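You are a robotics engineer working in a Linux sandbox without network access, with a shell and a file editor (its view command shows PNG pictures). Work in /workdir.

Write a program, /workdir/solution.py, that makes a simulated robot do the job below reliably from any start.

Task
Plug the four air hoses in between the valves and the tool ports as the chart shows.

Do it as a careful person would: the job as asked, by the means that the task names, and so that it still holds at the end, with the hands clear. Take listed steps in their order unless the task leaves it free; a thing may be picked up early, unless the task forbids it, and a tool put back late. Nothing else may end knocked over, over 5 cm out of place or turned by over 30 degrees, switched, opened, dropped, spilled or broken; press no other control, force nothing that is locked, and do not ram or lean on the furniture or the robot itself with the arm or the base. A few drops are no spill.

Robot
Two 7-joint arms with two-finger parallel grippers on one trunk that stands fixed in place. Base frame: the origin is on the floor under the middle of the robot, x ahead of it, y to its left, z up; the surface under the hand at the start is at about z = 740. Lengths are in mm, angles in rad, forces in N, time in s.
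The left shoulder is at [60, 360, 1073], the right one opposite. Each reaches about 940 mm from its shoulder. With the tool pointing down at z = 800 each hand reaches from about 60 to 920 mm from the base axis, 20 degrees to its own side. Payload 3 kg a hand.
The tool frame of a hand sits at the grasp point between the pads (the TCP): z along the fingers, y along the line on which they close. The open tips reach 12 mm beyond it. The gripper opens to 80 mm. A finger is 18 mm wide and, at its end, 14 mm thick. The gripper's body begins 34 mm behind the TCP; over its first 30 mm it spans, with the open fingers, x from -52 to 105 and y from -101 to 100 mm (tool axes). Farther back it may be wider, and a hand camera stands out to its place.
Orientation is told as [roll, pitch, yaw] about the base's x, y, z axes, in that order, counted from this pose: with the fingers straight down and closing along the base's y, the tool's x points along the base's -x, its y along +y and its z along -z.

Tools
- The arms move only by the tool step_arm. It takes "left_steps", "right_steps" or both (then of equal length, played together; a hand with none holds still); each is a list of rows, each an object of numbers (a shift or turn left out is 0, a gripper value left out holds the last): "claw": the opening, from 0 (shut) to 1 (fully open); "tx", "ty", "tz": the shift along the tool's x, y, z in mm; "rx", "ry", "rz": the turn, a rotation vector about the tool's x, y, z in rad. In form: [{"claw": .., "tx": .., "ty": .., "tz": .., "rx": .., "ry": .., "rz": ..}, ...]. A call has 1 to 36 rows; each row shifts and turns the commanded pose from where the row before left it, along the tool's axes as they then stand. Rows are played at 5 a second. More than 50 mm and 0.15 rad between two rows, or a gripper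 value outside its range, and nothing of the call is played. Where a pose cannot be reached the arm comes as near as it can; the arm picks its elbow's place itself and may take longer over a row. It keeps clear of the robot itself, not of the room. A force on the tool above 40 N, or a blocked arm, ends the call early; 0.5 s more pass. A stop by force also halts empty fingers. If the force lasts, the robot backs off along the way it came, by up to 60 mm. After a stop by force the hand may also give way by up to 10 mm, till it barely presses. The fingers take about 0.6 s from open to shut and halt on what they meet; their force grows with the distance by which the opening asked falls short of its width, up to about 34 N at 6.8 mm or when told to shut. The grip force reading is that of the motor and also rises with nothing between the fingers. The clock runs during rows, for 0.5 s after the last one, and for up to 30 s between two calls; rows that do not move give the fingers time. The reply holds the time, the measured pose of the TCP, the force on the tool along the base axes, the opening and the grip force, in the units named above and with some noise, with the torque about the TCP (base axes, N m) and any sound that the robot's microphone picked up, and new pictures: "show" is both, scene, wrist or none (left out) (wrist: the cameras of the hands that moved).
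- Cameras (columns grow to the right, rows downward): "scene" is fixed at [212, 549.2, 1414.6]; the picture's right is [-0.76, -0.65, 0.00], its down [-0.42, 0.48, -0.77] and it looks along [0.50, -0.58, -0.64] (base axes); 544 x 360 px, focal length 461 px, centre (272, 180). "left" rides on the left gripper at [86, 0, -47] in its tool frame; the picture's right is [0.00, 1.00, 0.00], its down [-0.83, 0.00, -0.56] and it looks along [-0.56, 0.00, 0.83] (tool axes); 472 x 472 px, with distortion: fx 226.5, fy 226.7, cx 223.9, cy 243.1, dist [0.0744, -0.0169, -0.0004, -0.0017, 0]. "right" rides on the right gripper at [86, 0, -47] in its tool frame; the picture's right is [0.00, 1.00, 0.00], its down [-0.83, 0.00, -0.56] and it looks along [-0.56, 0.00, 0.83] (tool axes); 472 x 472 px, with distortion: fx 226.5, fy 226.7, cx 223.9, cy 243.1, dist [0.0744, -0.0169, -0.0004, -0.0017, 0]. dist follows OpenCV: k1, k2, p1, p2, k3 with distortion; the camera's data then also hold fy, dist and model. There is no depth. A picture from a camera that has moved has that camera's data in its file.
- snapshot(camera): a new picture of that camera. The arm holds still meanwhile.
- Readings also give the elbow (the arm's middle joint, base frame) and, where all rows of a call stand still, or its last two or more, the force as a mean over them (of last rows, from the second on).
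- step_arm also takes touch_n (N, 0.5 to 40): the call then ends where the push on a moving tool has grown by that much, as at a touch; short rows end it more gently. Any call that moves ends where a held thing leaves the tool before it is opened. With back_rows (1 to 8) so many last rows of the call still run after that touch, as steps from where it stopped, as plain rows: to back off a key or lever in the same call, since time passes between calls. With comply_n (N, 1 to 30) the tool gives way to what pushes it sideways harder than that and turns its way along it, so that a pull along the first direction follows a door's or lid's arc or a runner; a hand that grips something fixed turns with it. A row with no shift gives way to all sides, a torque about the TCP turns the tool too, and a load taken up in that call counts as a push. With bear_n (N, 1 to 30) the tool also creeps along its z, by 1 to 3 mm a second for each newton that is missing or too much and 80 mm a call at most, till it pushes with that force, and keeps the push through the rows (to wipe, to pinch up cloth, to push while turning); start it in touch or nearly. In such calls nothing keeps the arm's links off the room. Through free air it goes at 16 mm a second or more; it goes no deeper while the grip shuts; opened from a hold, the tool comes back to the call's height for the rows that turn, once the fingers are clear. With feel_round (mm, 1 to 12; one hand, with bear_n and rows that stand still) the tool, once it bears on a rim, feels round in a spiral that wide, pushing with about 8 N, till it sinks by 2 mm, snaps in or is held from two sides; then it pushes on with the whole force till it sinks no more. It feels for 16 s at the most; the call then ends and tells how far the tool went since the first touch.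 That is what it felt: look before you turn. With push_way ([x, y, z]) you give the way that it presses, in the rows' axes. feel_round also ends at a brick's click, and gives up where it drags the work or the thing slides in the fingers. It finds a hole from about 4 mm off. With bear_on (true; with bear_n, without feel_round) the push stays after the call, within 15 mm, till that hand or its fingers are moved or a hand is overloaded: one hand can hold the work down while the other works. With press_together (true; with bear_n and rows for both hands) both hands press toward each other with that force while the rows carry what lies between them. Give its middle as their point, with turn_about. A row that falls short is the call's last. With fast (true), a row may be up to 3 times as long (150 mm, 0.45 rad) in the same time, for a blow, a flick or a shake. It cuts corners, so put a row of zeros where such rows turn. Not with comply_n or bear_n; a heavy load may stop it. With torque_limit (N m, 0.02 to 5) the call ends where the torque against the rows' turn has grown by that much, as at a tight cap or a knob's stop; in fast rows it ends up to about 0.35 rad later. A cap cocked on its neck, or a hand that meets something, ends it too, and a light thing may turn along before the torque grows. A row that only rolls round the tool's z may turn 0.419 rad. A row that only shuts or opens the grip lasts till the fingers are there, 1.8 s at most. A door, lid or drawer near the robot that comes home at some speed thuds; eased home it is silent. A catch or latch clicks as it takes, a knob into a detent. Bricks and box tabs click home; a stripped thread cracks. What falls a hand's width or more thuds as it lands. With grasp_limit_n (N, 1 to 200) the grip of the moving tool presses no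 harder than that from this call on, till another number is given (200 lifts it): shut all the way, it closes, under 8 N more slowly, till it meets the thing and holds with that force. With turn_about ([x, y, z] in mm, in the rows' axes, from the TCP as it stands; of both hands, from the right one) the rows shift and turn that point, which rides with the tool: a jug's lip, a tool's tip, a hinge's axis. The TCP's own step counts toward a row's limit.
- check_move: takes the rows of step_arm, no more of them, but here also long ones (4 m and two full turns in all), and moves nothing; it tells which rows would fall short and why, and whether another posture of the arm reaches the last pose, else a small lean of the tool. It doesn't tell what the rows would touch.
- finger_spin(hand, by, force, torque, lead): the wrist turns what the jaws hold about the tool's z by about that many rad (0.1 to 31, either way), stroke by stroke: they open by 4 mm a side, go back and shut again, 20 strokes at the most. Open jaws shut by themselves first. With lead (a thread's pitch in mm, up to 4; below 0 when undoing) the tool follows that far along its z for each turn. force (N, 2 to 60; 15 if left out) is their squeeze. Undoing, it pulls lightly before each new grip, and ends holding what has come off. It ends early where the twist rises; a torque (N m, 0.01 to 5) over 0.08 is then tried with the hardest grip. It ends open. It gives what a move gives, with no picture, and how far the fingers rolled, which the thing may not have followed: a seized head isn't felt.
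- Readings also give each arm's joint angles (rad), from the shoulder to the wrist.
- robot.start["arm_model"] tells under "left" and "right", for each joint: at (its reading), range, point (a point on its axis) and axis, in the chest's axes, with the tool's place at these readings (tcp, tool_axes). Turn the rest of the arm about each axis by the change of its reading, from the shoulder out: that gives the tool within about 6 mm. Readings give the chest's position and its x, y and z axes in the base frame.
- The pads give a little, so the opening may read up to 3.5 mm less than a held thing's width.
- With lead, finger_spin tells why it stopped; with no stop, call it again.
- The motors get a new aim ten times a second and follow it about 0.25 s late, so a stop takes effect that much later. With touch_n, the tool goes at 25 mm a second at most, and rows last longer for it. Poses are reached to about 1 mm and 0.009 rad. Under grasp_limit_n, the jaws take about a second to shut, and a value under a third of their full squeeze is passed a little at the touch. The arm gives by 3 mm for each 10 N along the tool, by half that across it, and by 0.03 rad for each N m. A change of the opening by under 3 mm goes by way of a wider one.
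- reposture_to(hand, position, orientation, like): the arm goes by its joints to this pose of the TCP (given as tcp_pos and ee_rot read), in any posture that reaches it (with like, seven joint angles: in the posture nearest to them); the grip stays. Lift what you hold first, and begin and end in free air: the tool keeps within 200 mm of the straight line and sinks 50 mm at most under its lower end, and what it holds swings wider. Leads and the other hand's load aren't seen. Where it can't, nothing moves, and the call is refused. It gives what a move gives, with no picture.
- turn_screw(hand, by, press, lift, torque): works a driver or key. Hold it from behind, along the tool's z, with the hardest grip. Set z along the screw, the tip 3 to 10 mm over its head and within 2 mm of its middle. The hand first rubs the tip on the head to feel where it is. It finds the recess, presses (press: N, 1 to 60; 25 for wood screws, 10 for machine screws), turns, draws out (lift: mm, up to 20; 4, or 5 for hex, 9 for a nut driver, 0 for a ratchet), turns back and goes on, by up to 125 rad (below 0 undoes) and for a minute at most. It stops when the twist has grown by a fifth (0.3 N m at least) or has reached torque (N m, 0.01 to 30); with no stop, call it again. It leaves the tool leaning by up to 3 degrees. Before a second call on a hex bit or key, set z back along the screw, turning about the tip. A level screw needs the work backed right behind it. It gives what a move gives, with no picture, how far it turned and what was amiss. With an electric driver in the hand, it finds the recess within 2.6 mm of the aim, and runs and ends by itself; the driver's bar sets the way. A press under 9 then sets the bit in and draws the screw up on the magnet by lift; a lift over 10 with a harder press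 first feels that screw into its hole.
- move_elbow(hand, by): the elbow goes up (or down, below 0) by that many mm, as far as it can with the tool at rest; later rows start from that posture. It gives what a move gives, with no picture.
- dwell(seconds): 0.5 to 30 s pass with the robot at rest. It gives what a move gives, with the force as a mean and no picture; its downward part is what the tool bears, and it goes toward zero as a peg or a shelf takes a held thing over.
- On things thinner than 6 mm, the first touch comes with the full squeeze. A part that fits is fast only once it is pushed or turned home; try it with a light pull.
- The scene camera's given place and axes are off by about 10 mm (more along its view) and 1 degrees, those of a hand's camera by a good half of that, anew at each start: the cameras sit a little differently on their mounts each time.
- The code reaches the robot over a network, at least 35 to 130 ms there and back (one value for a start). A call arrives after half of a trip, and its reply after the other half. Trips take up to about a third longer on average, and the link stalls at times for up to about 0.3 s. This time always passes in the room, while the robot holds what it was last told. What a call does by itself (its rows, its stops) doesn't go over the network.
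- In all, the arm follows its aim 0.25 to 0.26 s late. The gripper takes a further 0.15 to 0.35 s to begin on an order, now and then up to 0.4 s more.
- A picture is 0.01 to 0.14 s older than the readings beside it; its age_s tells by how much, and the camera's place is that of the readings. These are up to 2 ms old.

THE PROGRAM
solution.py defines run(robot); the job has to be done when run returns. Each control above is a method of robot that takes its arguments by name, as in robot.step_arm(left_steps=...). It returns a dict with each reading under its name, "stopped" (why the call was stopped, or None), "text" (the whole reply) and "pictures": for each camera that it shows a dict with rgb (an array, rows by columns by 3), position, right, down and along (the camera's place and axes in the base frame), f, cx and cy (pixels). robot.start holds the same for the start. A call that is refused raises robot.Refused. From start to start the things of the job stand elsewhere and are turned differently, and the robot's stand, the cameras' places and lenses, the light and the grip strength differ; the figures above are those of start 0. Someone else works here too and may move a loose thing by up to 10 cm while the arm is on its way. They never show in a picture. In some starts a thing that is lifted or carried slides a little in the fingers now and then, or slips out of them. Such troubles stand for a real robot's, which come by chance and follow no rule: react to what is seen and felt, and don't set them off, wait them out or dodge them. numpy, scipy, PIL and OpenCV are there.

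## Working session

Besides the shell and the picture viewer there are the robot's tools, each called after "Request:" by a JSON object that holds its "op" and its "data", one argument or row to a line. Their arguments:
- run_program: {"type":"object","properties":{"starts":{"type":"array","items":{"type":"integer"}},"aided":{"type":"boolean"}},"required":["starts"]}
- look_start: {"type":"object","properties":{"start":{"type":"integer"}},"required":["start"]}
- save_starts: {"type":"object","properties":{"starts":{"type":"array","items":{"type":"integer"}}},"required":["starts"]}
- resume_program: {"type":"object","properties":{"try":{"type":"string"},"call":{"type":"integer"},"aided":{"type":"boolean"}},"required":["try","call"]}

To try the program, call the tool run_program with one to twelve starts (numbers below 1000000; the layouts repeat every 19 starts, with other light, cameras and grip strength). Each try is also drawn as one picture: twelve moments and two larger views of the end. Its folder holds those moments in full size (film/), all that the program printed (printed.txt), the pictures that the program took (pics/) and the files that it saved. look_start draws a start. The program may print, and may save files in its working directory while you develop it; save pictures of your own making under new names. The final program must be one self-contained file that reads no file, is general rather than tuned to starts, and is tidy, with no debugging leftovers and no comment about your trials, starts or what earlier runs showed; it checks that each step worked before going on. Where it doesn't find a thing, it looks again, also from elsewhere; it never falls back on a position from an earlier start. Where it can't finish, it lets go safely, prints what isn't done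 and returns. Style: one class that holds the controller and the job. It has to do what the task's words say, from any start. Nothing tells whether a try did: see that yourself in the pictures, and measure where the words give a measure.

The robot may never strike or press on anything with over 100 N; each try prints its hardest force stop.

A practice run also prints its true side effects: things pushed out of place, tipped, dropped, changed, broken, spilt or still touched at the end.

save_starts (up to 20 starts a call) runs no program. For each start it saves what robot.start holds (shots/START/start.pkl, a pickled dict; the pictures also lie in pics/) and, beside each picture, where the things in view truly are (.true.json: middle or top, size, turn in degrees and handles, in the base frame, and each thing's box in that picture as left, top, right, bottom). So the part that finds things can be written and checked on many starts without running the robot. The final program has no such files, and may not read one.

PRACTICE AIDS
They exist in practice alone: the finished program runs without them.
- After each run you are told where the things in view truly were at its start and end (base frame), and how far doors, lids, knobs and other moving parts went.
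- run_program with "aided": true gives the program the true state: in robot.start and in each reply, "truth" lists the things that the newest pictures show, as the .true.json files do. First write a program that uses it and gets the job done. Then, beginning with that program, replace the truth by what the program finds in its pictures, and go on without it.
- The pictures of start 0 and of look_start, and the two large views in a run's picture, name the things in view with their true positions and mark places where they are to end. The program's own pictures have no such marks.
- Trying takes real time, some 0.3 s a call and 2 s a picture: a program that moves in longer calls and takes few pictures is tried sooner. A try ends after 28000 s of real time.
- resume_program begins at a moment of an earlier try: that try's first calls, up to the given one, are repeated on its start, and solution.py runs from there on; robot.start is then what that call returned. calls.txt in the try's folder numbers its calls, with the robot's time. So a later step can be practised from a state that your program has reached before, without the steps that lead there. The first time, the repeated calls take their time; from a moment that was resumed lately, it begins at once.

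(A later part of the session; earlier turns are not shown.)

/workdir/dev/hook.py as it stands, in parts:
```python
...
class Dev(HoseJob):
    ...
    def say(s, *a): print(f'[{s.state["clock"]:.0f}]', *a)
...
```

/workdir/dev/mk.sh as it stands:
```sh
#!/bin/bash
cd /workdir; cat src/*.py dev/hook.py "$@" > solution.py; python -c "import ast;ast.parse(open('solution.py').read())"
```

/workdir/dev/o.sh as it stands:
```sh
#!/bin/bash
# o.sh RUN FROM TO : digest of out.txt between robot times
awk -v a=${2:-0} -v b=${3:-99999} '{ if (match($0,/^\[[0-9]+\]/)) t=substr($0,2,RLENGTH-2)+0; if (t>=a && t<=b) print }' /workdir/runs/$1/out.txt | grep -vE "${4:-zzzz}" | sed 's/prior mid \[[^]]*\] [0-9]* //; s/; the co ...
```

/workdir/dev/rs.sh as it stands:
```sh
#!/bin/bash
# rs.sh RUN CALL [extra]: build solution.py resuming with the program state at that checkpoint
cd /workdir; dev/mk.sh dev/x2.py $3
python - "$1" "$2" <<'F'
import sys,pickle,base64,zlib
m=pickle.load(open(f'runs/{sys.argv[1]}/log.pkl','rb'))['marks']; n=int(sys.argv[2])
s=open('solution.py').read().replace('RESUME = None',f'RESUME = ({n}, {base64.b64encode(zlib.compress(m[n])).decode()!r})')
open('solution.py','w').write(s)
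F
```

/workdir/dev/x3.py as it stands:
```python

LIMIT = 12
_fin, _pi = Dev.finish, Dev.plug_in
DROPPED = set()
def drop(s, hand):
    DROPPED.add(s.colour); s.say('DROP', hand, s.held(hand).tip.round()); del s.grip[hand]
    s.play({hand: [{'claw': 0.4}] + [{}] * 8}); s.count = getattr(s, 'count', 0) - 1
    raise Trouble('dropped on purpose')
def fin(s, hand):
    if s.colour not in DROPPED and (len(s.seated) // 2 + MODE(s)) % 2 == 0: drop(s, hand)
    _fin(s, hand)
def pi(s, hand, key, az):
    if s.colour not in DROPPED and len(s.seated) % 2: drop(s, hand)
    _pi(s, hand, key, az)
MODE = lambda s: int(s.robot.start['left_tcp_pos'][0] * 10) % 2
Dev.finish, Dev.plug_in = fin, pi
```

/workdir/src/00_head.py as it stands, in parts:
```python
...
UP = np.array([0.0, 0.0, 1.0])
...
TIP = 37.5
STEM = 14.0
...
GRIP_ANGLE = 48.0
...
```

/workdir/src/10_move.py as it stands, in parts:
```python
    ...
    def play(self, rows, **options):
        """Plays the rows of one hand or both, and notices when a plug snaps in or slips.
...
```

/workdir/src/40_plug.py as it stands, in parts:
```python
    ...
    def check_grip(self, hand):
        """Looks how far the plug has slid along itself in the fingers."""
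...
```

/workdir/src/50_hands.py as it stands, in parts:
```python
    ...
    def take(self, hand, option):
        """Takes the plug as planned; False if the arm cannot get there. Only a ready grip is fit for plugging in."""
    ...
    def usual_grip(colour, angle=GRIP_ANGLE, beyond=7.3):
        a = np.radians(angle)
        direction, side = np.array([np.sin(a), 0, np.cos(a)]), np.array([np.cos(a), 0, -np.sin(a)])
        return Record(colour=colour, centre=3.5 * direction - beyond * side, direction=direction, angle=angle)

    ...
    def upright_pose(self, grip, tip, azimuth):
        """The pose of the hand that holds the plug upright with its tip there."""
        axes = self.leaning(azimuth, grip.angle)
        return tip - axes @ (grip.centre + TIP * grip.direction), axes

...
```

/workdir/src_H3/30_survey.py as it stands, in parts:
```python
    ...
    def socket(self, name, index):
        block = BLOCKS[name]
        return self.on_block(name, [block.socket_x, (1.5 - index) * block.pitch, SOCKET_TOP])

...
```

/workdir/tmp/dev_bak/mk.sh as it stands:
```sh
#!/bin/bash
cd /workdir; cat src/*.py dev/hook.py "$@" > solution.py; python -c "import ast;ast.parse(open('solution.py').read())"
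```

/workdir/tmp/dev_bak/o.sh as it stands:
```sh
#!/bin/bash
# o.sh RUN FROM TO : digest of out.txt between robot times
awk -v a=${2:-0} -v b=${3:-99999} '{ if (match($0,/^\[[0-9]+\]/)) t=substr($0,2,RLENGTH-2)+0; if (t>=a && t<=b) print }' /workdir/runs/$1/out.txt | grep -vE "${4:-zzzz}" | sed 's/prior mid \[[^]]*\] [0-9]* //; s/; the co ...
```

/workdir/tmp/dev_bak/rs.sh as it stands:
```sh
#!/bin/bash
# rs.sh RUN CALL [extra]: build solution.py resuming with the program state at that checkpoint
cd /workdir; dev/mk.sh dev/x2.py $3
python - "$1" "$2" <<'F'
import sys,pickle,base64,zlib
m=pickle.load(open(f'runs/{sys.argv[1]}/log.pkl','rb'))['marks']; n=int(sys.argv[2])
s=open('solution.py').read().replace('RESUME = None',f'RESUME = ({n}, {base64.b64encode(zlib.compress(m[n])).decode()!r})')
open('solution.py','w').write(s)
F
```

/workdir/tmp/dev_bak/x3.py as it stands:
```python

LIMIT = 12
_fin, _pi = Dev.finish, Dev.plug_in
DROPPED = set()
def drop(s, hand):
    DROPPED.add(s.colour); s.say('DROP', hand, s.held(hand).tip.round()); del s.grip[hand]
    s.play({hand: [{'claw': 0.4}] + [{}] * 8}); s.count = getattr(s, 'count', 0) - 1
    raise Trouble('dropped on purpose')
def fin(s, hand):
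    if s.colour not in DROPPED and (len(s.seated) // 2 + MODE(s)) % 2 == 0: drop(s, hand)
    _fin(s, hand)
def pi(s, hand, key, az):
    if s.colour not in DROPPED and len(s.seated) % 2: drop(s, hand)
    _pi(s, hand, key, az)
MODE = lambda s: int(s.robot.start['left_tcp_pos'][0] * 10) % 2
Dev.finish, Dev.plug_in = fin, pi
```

Request:
{"op": "run_program", "data": {
  "starts": [6],
  "aided": true
}}

```text
start 6: the program ran to its end; ended at 1515 s after 2011 calls; force stops 0; side effects: none; picture: runs/035_start6/film.png
truly, at the start (base frame, mm): blue air hose middle [736.0, -418.0, 744.0]; blue hose plug middle [612.0, -406.0, 748.0], turned -83.0 degrees; blue hose plug middle [619.0, -462.0, 748.0], turned -83.0 degrees; red air hose middle [724.0, 324.0, 744.0]; red hose plug middle [602.0, 351.0, 748.0], turned -90.0 degrees; red hose plug middle [603.0, 295.0, 748.0], turned -90.0 degrees; yellow air hose middle [722.0, 172.0, 744.0]; yellow hose plug middle [597.0, 170.0, 748.0], turned -76.0 degrees; yellow hose plug middle [611.0, 116.0, 748.0], turned -76.0 degrees; black air hose middle [717.0, -248.0, 744.0]; black hose plug middle [590.0, -248.0, 748.0], turned -69.0 degrees; black hose plug middle [610.0, -301.0, 748.0], turned -69.0 degrees
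truly, at the end (base frame, mm): blue air hose middle [666.0, 23.0, 891.0]; blue hose plug middle [573.0, 33.0, 763.0], turned -33.0 degrees; blue hose plug middle [763.0, -12.0, 798.0], turned -24.0 degrees; red air hose middle [724.0, 324.0, 744.0]; red hose plug middle [602.0, 351.0, 748.0], turned -90.0 degrees; red hose plug middle [603.0, 295.0, 748.0], turned -90.0 degrees; yellow air hose middle [725.0, -76.0, 909.0]; yellow hose plug middle [652.0, -80.0, 796.0], turned -64.0 degrees; yellow hose plug middle [778.0, -76.0, 788.0], turned -30.0 degrees; black air hose middle [721.0, -110.0, 914.0]; black hose plug middle [652.0, -140.0, 797.0], turned 43.0 degrees; black hose plug middle [763.0, -88.0, 798.0], turned -24.0 degrees; hose chart middle [1050.0, -63.0, 873.0], turned -78.0 degrees
seated 5 ['dropped on purpose', 'the dropped end of the blue hose could not be taken', 'dropped on purpose', 'the yellow hose is no longer where it was', 'the yellow plug slipped in the left hand', 'dropped on purpose', 'the dropped end of the yellow hose could not be taken', 'the left hand did not get to its goal (stopped in row 10 (left han', 'the yellow hose is no longer where it was', 'the yellow hose is no longer where it was', 'the yellow hose is no longer where it was', 'the yellow hose is no longer where it was', 'the yellow hose is no longer where it was', 'the yellow hose is no longer where it was', 'the yellow hose is no longer where it was', 'the yellow hose is no longer where it was', "'too many')\n                        ^^^^^^^^^^^^^^^^^^^^^^^^^^^^^^\nRuntimeError: too many\n", 'real 1691 calls 492 checks 304 views 140']
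```

```bash
cd /workdir; dev/o.sh 035_start6 0 1300 "unreachable [a-z]|File|\^|~|bear_n|held #|RECOVER|plug_in"
```

```text
[62] scan right -320 True [9, 10] {'blu>bla': 0, 'bla>blu': 0} blue 624,-405,747/189/0.76 631,-460,748/188/0.76 black 621,-296,747/202/0.70 600,-243,748/198/0.69
[78] scan left 320 True [11, 12] {'red>yel': 0, 'yel>red': 0} red 615,294,747/181/0.71 614,350,746/181/0.69 yellow 622,118,747/195/0.76 608,172,747/195/0.74
[78] == None held [] seated 0 call 77
[92] scan right -320 True [13, 14] {'blu>bla': 0, 'bla>blu': 0} blue 623,-404,749/187/0.75 631,-459,749/188/0.74 black 620,-296,748/198/0.70 600,-243,747/199/0.68
[92] take right blue [ 635. -459. 756.] az 188 tilt 43 w 36 angle 48 behind 0 cost 0.5
[108] == blue held ['right'] seated 0 call 103
[137] hanging [ 712. -396. 1140.] waited 5 #[17, 18, 19] [ 664. -305. 956.] dir 276 19 0.68 [([664, -305, 956], 20)]
[137] take left blue [ 659. -295. 970.] az 135 tilt 65 w 36 angle 48 behind 0 cost 0.2
[152] == blue held ['right', 'left'] seated 0 call 132
[163] carried left [('valve', 0), ('port', 1)] [110, 250] out 50 gap 87 cost 1.9
[185] SEATED ('valve', 0) True [798]
[185] == blue held ['right'] seated 1 call 147
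[185] DROP right [746. -60. 831.]
Trying again: dropped on purpose
[194] == blue held [] seated 1 call 152
[230] trace [22, 23, 24, 25] [[676, -2, 959], [697, -50, 923], [687, -21, 829], [712, -10, 733]] 987888889889899999988899888988888877778899997222 [([684, -3, 764], 16)]
[230] offer left 60 240 [660. -52. 995.] az 265 spot [ 669. -160. 847.] 240 cost 2.9
[230] offer left 300 240 [735. 1. 995.] az 165 spot [833. -45. 847.] 260 cost 2
[230] offer right 60 160 [ 663. -84. 1055.] az 275 spot [ 669. -156. 930.] 190 cost 9.6
[230] offer right 90 240 [660. -52. 995.] az 275 spot [ 669. -160. 847.] 190 cost 5.9
[230] offer right 270 240 [735. 1. 995.] az 160 spot [833. -45. 807.] 70 cost 2.1
[230] offer right 300 240 [743. 32. 995.] az 175 spot [851. 22. 807.] 70 cost 2.2
[230] take left blue [702. -52. 956.] az 226 tilt 62 w 26 angle 300 behind 240 cost 0.1 unreachable
[246] take right blue [696. -63. 956.] az 73 tilt 56 w 26 angle 300 behind 240 cost 0.1
[296] hanging [743. 31. 996.] waited 17 #[31, 32, 33] [819. 25. 812.] dir 7 15 0.67 [([652, 40, 798], 1), ([819, 25, 811], 15)]
Trying again: the dropped end of the blue hose could not be taken
[305] == blue held ['right'] seated 1 call 287
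[310] == blue held [] seated 1 call 290
[346] trace [34, 35, 36, 37] [[701, 6, 954], [755, -37, 914], [784, -15, 821], [844, -4, 738]] 997788999999999999897655667665665554444699987222 [([810, 1, 762], 30)]
[346] offer left 60 240 [660. -52. 995.] az 265 spot [ 669. -160. 847.] 240 cost 3
[346] offer right 60 200 [ 661. -68. 1025.] az 275 spot [ 669. -158. 868.] 190 cost 6.3
[346] offer right 90 240 [660. -52. 995.] az 275 spot [ 669. -160. 847.] 190 cost 6.2
[346] offer right 300 240 [735. 1. 995.] az 152 spot [833. -45. 807.] 70 cost 2.3
[346] take right blue [742. -42. 945.] az 74 tilt 68 w 26 angle 300 behind 240 cost 0.1
[395] hanging [735. -0. 994.] waited 9 #[41, 42, 43] [834. -15. 824.] dir 354 20 0.77 [([652, 39, 798], 1), ([834, -13, 825], 21)]
[395] take left blue [830. -8. 841.] az 61 tilt 46 w 36 angle 48 behind 0 cost 1.2 unreachable
[395] take left blue [829. -8. 840.] az 71 tilt 50 w 36 angle 48 behind 0 cost 1.8 unreachable
[395] take left blue [828. -7. 840.] az 80 tilt 53 w 36 angle 48 behind 0 cost 2.3
[417] == blue held ['right', 'left'] seated 1 call 456
[422] == blue held ['left'] seated 1 call 459
[455] SEATED ('port', 1) True [797]
[455] == blue held [] seated 2 call 495
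[470] scan right -320 True [46, 47] {} black 620,-295,747/198/0.71 600,-243,747/198/0.68
[470] take right black [ 624. -295. 755.] az 199 tilt 42 w 36 angle 48 behind 0 cost 0.8
[485] == black held ['right'] seated 2 call 522
[514] hanging [ 712. -395. 1141.] waited 5 #[50, 51] [ 683. -299. 962.] dir 281 24 0.71 [([683, -299, 963], 25)]
[514] take left black [ 677. -288. 976.] az 135 tilt 70 w 36 angle 48 behind 0 cost 0.2
[530] == black held ['right', 'left'] seated 2 call 552
[542] carried right [('valve', 3), ('port', 2)] [160, 250] out 100 gap 79 cost 2.6
[567] SEATED ('port', 2) True [798]
[567] == black held ['left'] seated 3 call 567
[578] DROP left [ 652. -141. 810.]
Trying again: dropped on purpose
[584] == black held [] seated 3 call 579
[610] trace [55, 56, 57, 58] [[753, -80, 968], [702, -58, 937], [693, -65, 838], [708, -39, 741]] 977655576677787776663788888888887777656788788753 [([700, -76, 773], 13)]
[610] offer right 60 240 [ 699. -154. 995.] az 228 spot [ 622. -230. 807.] 150 cost 0.8
[610] offer right 90 200 [ 656. -98. 1025.] az 185 spot [ 566. -106. 902.] 170 cost 1.1
[610] offer right 270 180 [ 753. -204. 1040.] az 85 spot [ 746. -285. 899.] 190 cost 5.9
[610] offer right 300 240 [ 755. -181. 995.] az 85 spot [ 746. -288. 807.] 190 cost 1.8
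[610] take right black [697. -62. 971.] az 222 tilt 59 w 26 angle 60 behind 240 cost 0
[705] hanging [ 698. -154. 994.] waited 9 #[63, 64] [ 611. -212. 830.] dir 192 10 0.66 [([610, -211, 831], 10), ([763, -89, 798], 2)]
[705] take left black [ 608. -208. 847.] az 153 tilt 41 w 36 angle 48 behind 0 cost 1
[722] == black held ['right', 'left'] seated 3 call 817
[726] == black held ['left'] seated 3 call 819
[755] SEATED ('valve', 3) True [796]
[755] == black held [] seated 4 call 839
[764] scan left 320 True [67, 68] {'red>yel': 0, 'yel>red': 0} red 615,294,747/181/0.73 614,350,747/180/0.71 yellow 622,118,747/195/0.76 608,172,747/195/0.74
[764] take left yellow [612. 174. 755.] az 195 tilt 42 w 36 angle 48 behind 0 cost 10.3
[780] == yellow held ['left'] seated 4 call 863
[810] hanging [ 715. 294. 1141.] waited 5 #[71, 72, 73] [665. 203. 947.] dir 86 20 0.66 [([666, 203, 947], 20)]
[810] take right yellow [660. 193. 961.] az 213 tilt 63 w 36 angle 48 behind 0 cost 0.7
Trying again: the yellow hose is no longer where it was
[821] == yellow held ['left'] seated 4 call 890
[834] hanging [ 715. 294. 1141.] waited 5 #[76, 77, 78] [664. 207. 928.] dir 90 21 0.62 [([664, 208, 928], 21)]
[834] take right yellow [659. 197. 942.] az 212 tilt 63 w 36 angle 48 behind 0 cost 0.7
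[847] == yellow held ['left', 'right'] seated 4 call 915
[852] SLIP {'left': (array([ 679.5, 172.7, 1084.5]), 0.2, [0, -2.7, 0.6]), 'right': (array([ 707.5, -1.1, 1082.9]), 14.8, [-0.1, -1.6, -0.9])} stopped in row 24 (left han
Trying again: the yellow plug slipped in the left hand
[858] == yellow held ['right'] seated 4 call 921
[894] hanging [ 713. -395. 1138.] waited 5 #[81, 82] [ 705. -315. 909.] dir 295 26 0.55 [([705, -314, 910], 27)]
[894] take left yellow [ 696. -306. 923.] az 163 tilt 70 w 36 angle 48 behind 0 cost 1.7
[907] == yellow held ['right', 'left'] seated 4 call 959
[918] carried left [('valve', 2), ('port', 3)] [170, 280] out 0 gap 69 cost 0.4
[938] SEATED ('valve', 2) True [796]
[938] == yellow held ['right'] seated 5 call 973
[938] DROP right [ 764. -165. 811.]
Trying again: dropped on purpose
[946] == yellow held [] seated 5 call 977
[976] trace [86, 87, 88, 89] [[680, -82, 966], [717, -139, 961], [747, -163, 869], [794, -175, 777]] 974577887566667888879878865644433323333599962245 [([759, -165, 808], 
[976] offer right 60 200 [ 638. -188. 1025.] az 263 spot [ 627. -277. 868.] 190 cost 16
[976] offer right 90 160 [ 636. -204. 1055.] az 263 spot [ 628. -275. 930.] 190 cost 21.2
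[976] offer right 270 200 [ 751. -38. 1025.] az 203 spot [834. -3. 902.] 70 cost 15.4
[976] offer right 300 200 [ 751. -38. 1025.] az 203 spot [834. -3. 868.] 70 cost 14.3
[976] take right yellow [ 722. -145. 957.] az 131 tilt 43 w 26 angle 300 behind 200 cost 0.1
[1019] hanging [ 751. -40. 1023.] waited 5 #[92, 93, 94] [845. -1. 910.] dir 29 21 0.64 [([652, -80, 796], 1), ([845, 0, 910], 23)]
Trying again: the dropped end of the yellow hose could not be taken
[1027] == yellow held ['right'] seated 5 call 1097
[1033] == yellow held [] seated 5 call 1100
[1062] trace [95, 96, 97, 98] [[717, -66, 952], [778, -101, 936], [799, -99, 839], [845, -91, 750]] 974689888887777778767842234322322333233489641111 [([803, -85, 776], 17
[1062] offer left 60 240 [ 640. -172. 995.] az 253 spot [ 627. -279. 847.] 260 cost 2
[1062] offer right 60 240 [ 640. -172. 995.] az 260 spot [ 627. -279. 807.] 190 cost 15.8
[1062] offer right 90 240 [ 640. -172. 995.] az 263 spot [ 627. -279. 807.] 190 cost 15.8
[1062] take left yellow [771. -89. 966.] az 60 tilt 80 w 26 angle 60 behind 240 cost 13.9
[1093] left {'touch_n': 12} [756.5 -92.7 960.2] F [2, 4.6, 0.9] touch
Trying again: the left hand did not get to its goal (stopped in row 10 (left hand): touch
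[1093] == yellow held ['left'] seated 5 call 1192
[1100] == yellow held [] seated 5 call 1195
[1103] left {} [ 596.6 63. 1123.7] F [-0.2, 0, -0.2] pop 
[1127] trace [100, 101, 102, 103] [[700, -57, 959], [761, -89, 949], [779, -88, 852], [813, -79, 754]] 974579888887678778878883446555553221124466653321 [([778, -76, 788],
[1127] offer right 60 200 [ 638. -188. 1025.] az 263 spot [ 627. -277. 868.] 190 cost 15.8
[1127] offer right 90 220 [ 639. -180. 1010.] az 263 spot [ 627. -278. 837.] 190 cost 16.6
[1127] take right yellow [763. -95. 943.] az 294 tilt 58 w 18 angle 60 behind 200 cost 4.6
Trying again: the yellow hose is no longer where it was
[1149] == yellow held [] seated 5 call 1294
[1182] trace [105, 106, 107, 108] [[699, -58, 959], [759, -88, 951], [779, -89, 854], [810, -78, 756]] 975588888877677878767885446545553322112356753321 [([778, -76, 788],
[1182] offer right 60 200 [ 638. -188. 1025.] az 263 spot [ 627. -277. 868.] 190 cost 15.8
[1182] offer right 90 220 [ 639. -180. 1010.] az 263 spot [ 627. -278. 837.] 190 cost 16.7
[1182] take right yellow [763. -93. 946.] az 304 tilt 54 w 18 angle 60 behind 200 cost 4.9
Trying again: the yellow hose is no longer where it was
[1203] == yellow held [] seated 5 call 1397
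[1234] trace [110, 111, 112, 113] [[700, -58, 959], [761, -88, 949], [779, -88, 851], [813, -79, 753]] 974578887876777778778883546554552221113456653310 [([778, -76, 788],
[1234] offer right 60 200 [ 638. -188. 1025.] az 263 spot [ 627. -277. 868.] 190 cost 15.8
[1234] offer right 90 220 [ 639. -180. 1010.] az 263 spot [ 627. -278. 837.] 190 cost 16.9
[1234] take right yellow [761. -92. 964.] az 296 tilt 78 w 26 angle 90 behind 220 cost 3.9
Trying again: the yellow hose is no longer where it was
[1253] == yellow held [] seated 5 call 1498
[1286] trace [115, 116, 117, 118] [[700, -58, 959], [760, -88, 949], [780, -89, 851], [812, -79, 753]] 974578887886678778778873546544342211123466653320 [([778, -76, 788],
[1286] offer right 60 160 [ 636. -204. 1055.] az 263 spot [ 628. -275. 930.] 190 cost 21
[1286] offer right 90 200 [ 638. -188. 1025.] az 263 spot [ 627. -277. 868.] 190 cost 18.6
[1286] offer right 270 160 [ 766. -32. 1055.] az 202 spot [832. -4. 957.] 70 cost 18.5
[1286] take right yellow [772. -95. 904.] az 124 tilt 85 w 18 angle 270 behind 160 cost 3.5 unreachable
[1286] take right yellow [762. -94. 943.] az 288 tilt 88 w 18 angle 90 behind 200 cost 4.5
Trying again: the yellow hose is no longer where it was
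```

View /workdir/runs/035_start6/film.png

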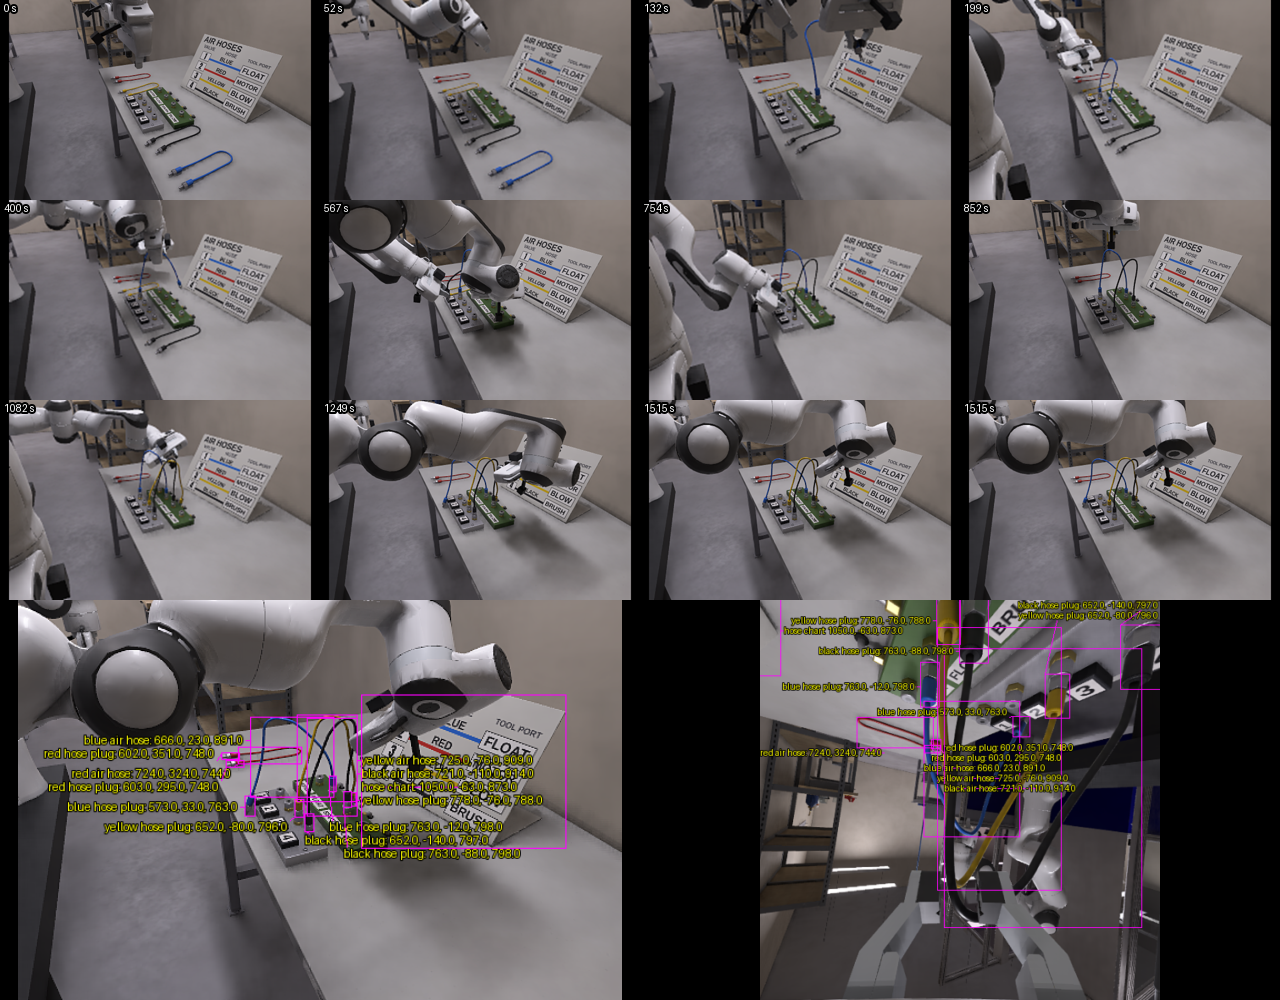

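```bash
cd /workdir
cat > dev/x4.py <<'E'

def work(s):
    key = ('valve', 0); mouth = s.socket(*key); grip = s.usual_grip('blue'); hand = 'left'
    del s.seated[key]
    plug = Record(colour='blue', centre=mouth + (TIP - STEM) * UP, direction=-UP, behind=0.0, lying=False, views=[])
    pose = s.upright_pose(grip, mouth - STEM * UP, 110.0)
    s.say(s.take(hand, Record(plug=plug, pose=pose, angle=GRIP_ANGLE, width=27.0, low=False, cost=0)))
    s.check_grip(hand); z = s.pose(hand)[0][2]
    for f in (4, 6, 8, 10, 12, 14, 16, 18, 20):
        r = s.play({hand: [{}] * 8}, bear_n=f, push_way=(UP @ s.pose(hand)[1]).tolist())
        s.say('pull', f, s.pose(hand)[0][2] - z, r[hand + '_contact_force'], r.get('heard'))
        if s.pose(hand)[0][2] - z > 12: break
    s.check_grip(hand)
Dev.work = work
E
dev/rs.sh 035_start6 152 dev/x4.py
```

```text
(no output)
```

Request:
{"op": "resume_program", "data": {
  "try": "035_start6",
  "call": 152,
  "aided": true
}}

```text
start 6: the program ran to its end; ended at 220 s after 23 calls; force stops 0; side effects: ah blue a is still touched; picture: runs/036_start6/film.png
truly, at the start (base frame, mm): blue air hose middle [736.0, -418.0, 744.0]; blue hose plug middle [612.0, -406.0, 748.0], turned -83.0 degrees; blue hose plug middle [619.0, -462.0, 748.0], turned -83.0 degrees; red air hose middle [724.0, 324.0, 744.0]; red hose plug middle [602.0, 351.0, 748.0], turned -90.0 degrees; red hose plug middle [603.0, 295.0, 748.0], turned -90.0 degrees; yellow air hose middle [722.0, 172.0, 744.0]; yellow hose plug middle [597.0, 170.0, 748.0], turned -76.0 degrees; yellow hose plug middle [611.0, 116.0, 748.0], turned -76.0 degrees; black air hose middle [717.0, -248.0, 744.0]; black hose plug middle [590.0, -248.0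, 748.0], turned -69.0 degrees; black hose plug middle [610.0, -301.0, 748.0], turned -69.0 degrees
truly, at the end (base frame, mm): blue air hose middle [682.0, -22.0, 902.0]; blue hose plug middle [652.0, 39.0, 811.0], turned -69.0 degrees; blue hose plug middle [684.0, -24.0, 764.0], turned -68.0 degrees; red air hose middle [724.0, 324.0, 744.0]; yellow air hose middle [722.0, 172.0, 744.0]; yellow hose plug middle [597.0, 170.0, 748.0], turned -76.0 degrees; yellow hose plug middle [611.0, 116.0, 748.0], turned -76.0 degrees; black air hose middle [717.0, -248.0, 744.0]; black hose plug middle [590.0, -248.0, 748.0], turned -69.0 degrees; black hose plug middle [610.0, -301.0, 748.0], turned -69.0 degrees; hose chart middle [1050.0, -63.0, 873.0], turned -78.0 degrees
seated 0 ['real 19 calls 13 checks 2 views 3']
```

```bash
cd /workdir && dev/o.sh 036_start6 0 1300 "unreachable [a-z]|File|\^|~"; cat runs/036_start6/printed.txt | tail -5; grep -rn "pop" runs/035_start6/calls.txt | head
```

```text
[194] take left blue [649. 46. 813.] az 110 tilt 48 w 27 angle 48 behind 0 cost 0
[211] True
[212] held #1 w=14.4 slid 1 err along -0.9 across -5.5 tilt 1
[214] left {'bear_n': 4} [647.6 50.7 815.5] F [-0.3, 1.3, -5.4] 
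[214] pull 4 0.39999999999997726 [-0.3, 1.3, -5.4] None
[217] left {'bear_n': 6} [648. 50.2 817.1] F [-0.5, 1.9, -4.6] 
[217] pull 6 2 [-0.5, 1.9, -4.6] None
[219] left {'bear_n': 8} [648.1 50.9 827.7] F [0.2, 0.2, -1.5] pop 
[219] pull 8 12.600000000000023 [0.2, 0.2, -1.5] pop
[220] held #2 w=14.4 slid 0.5 err along -0.9 across -5.1 tilt 2
[220] END
real 19 calls 13 checks 2 views 3
seated 0 ['real 19 calls 13 checks 2 views 3']
```

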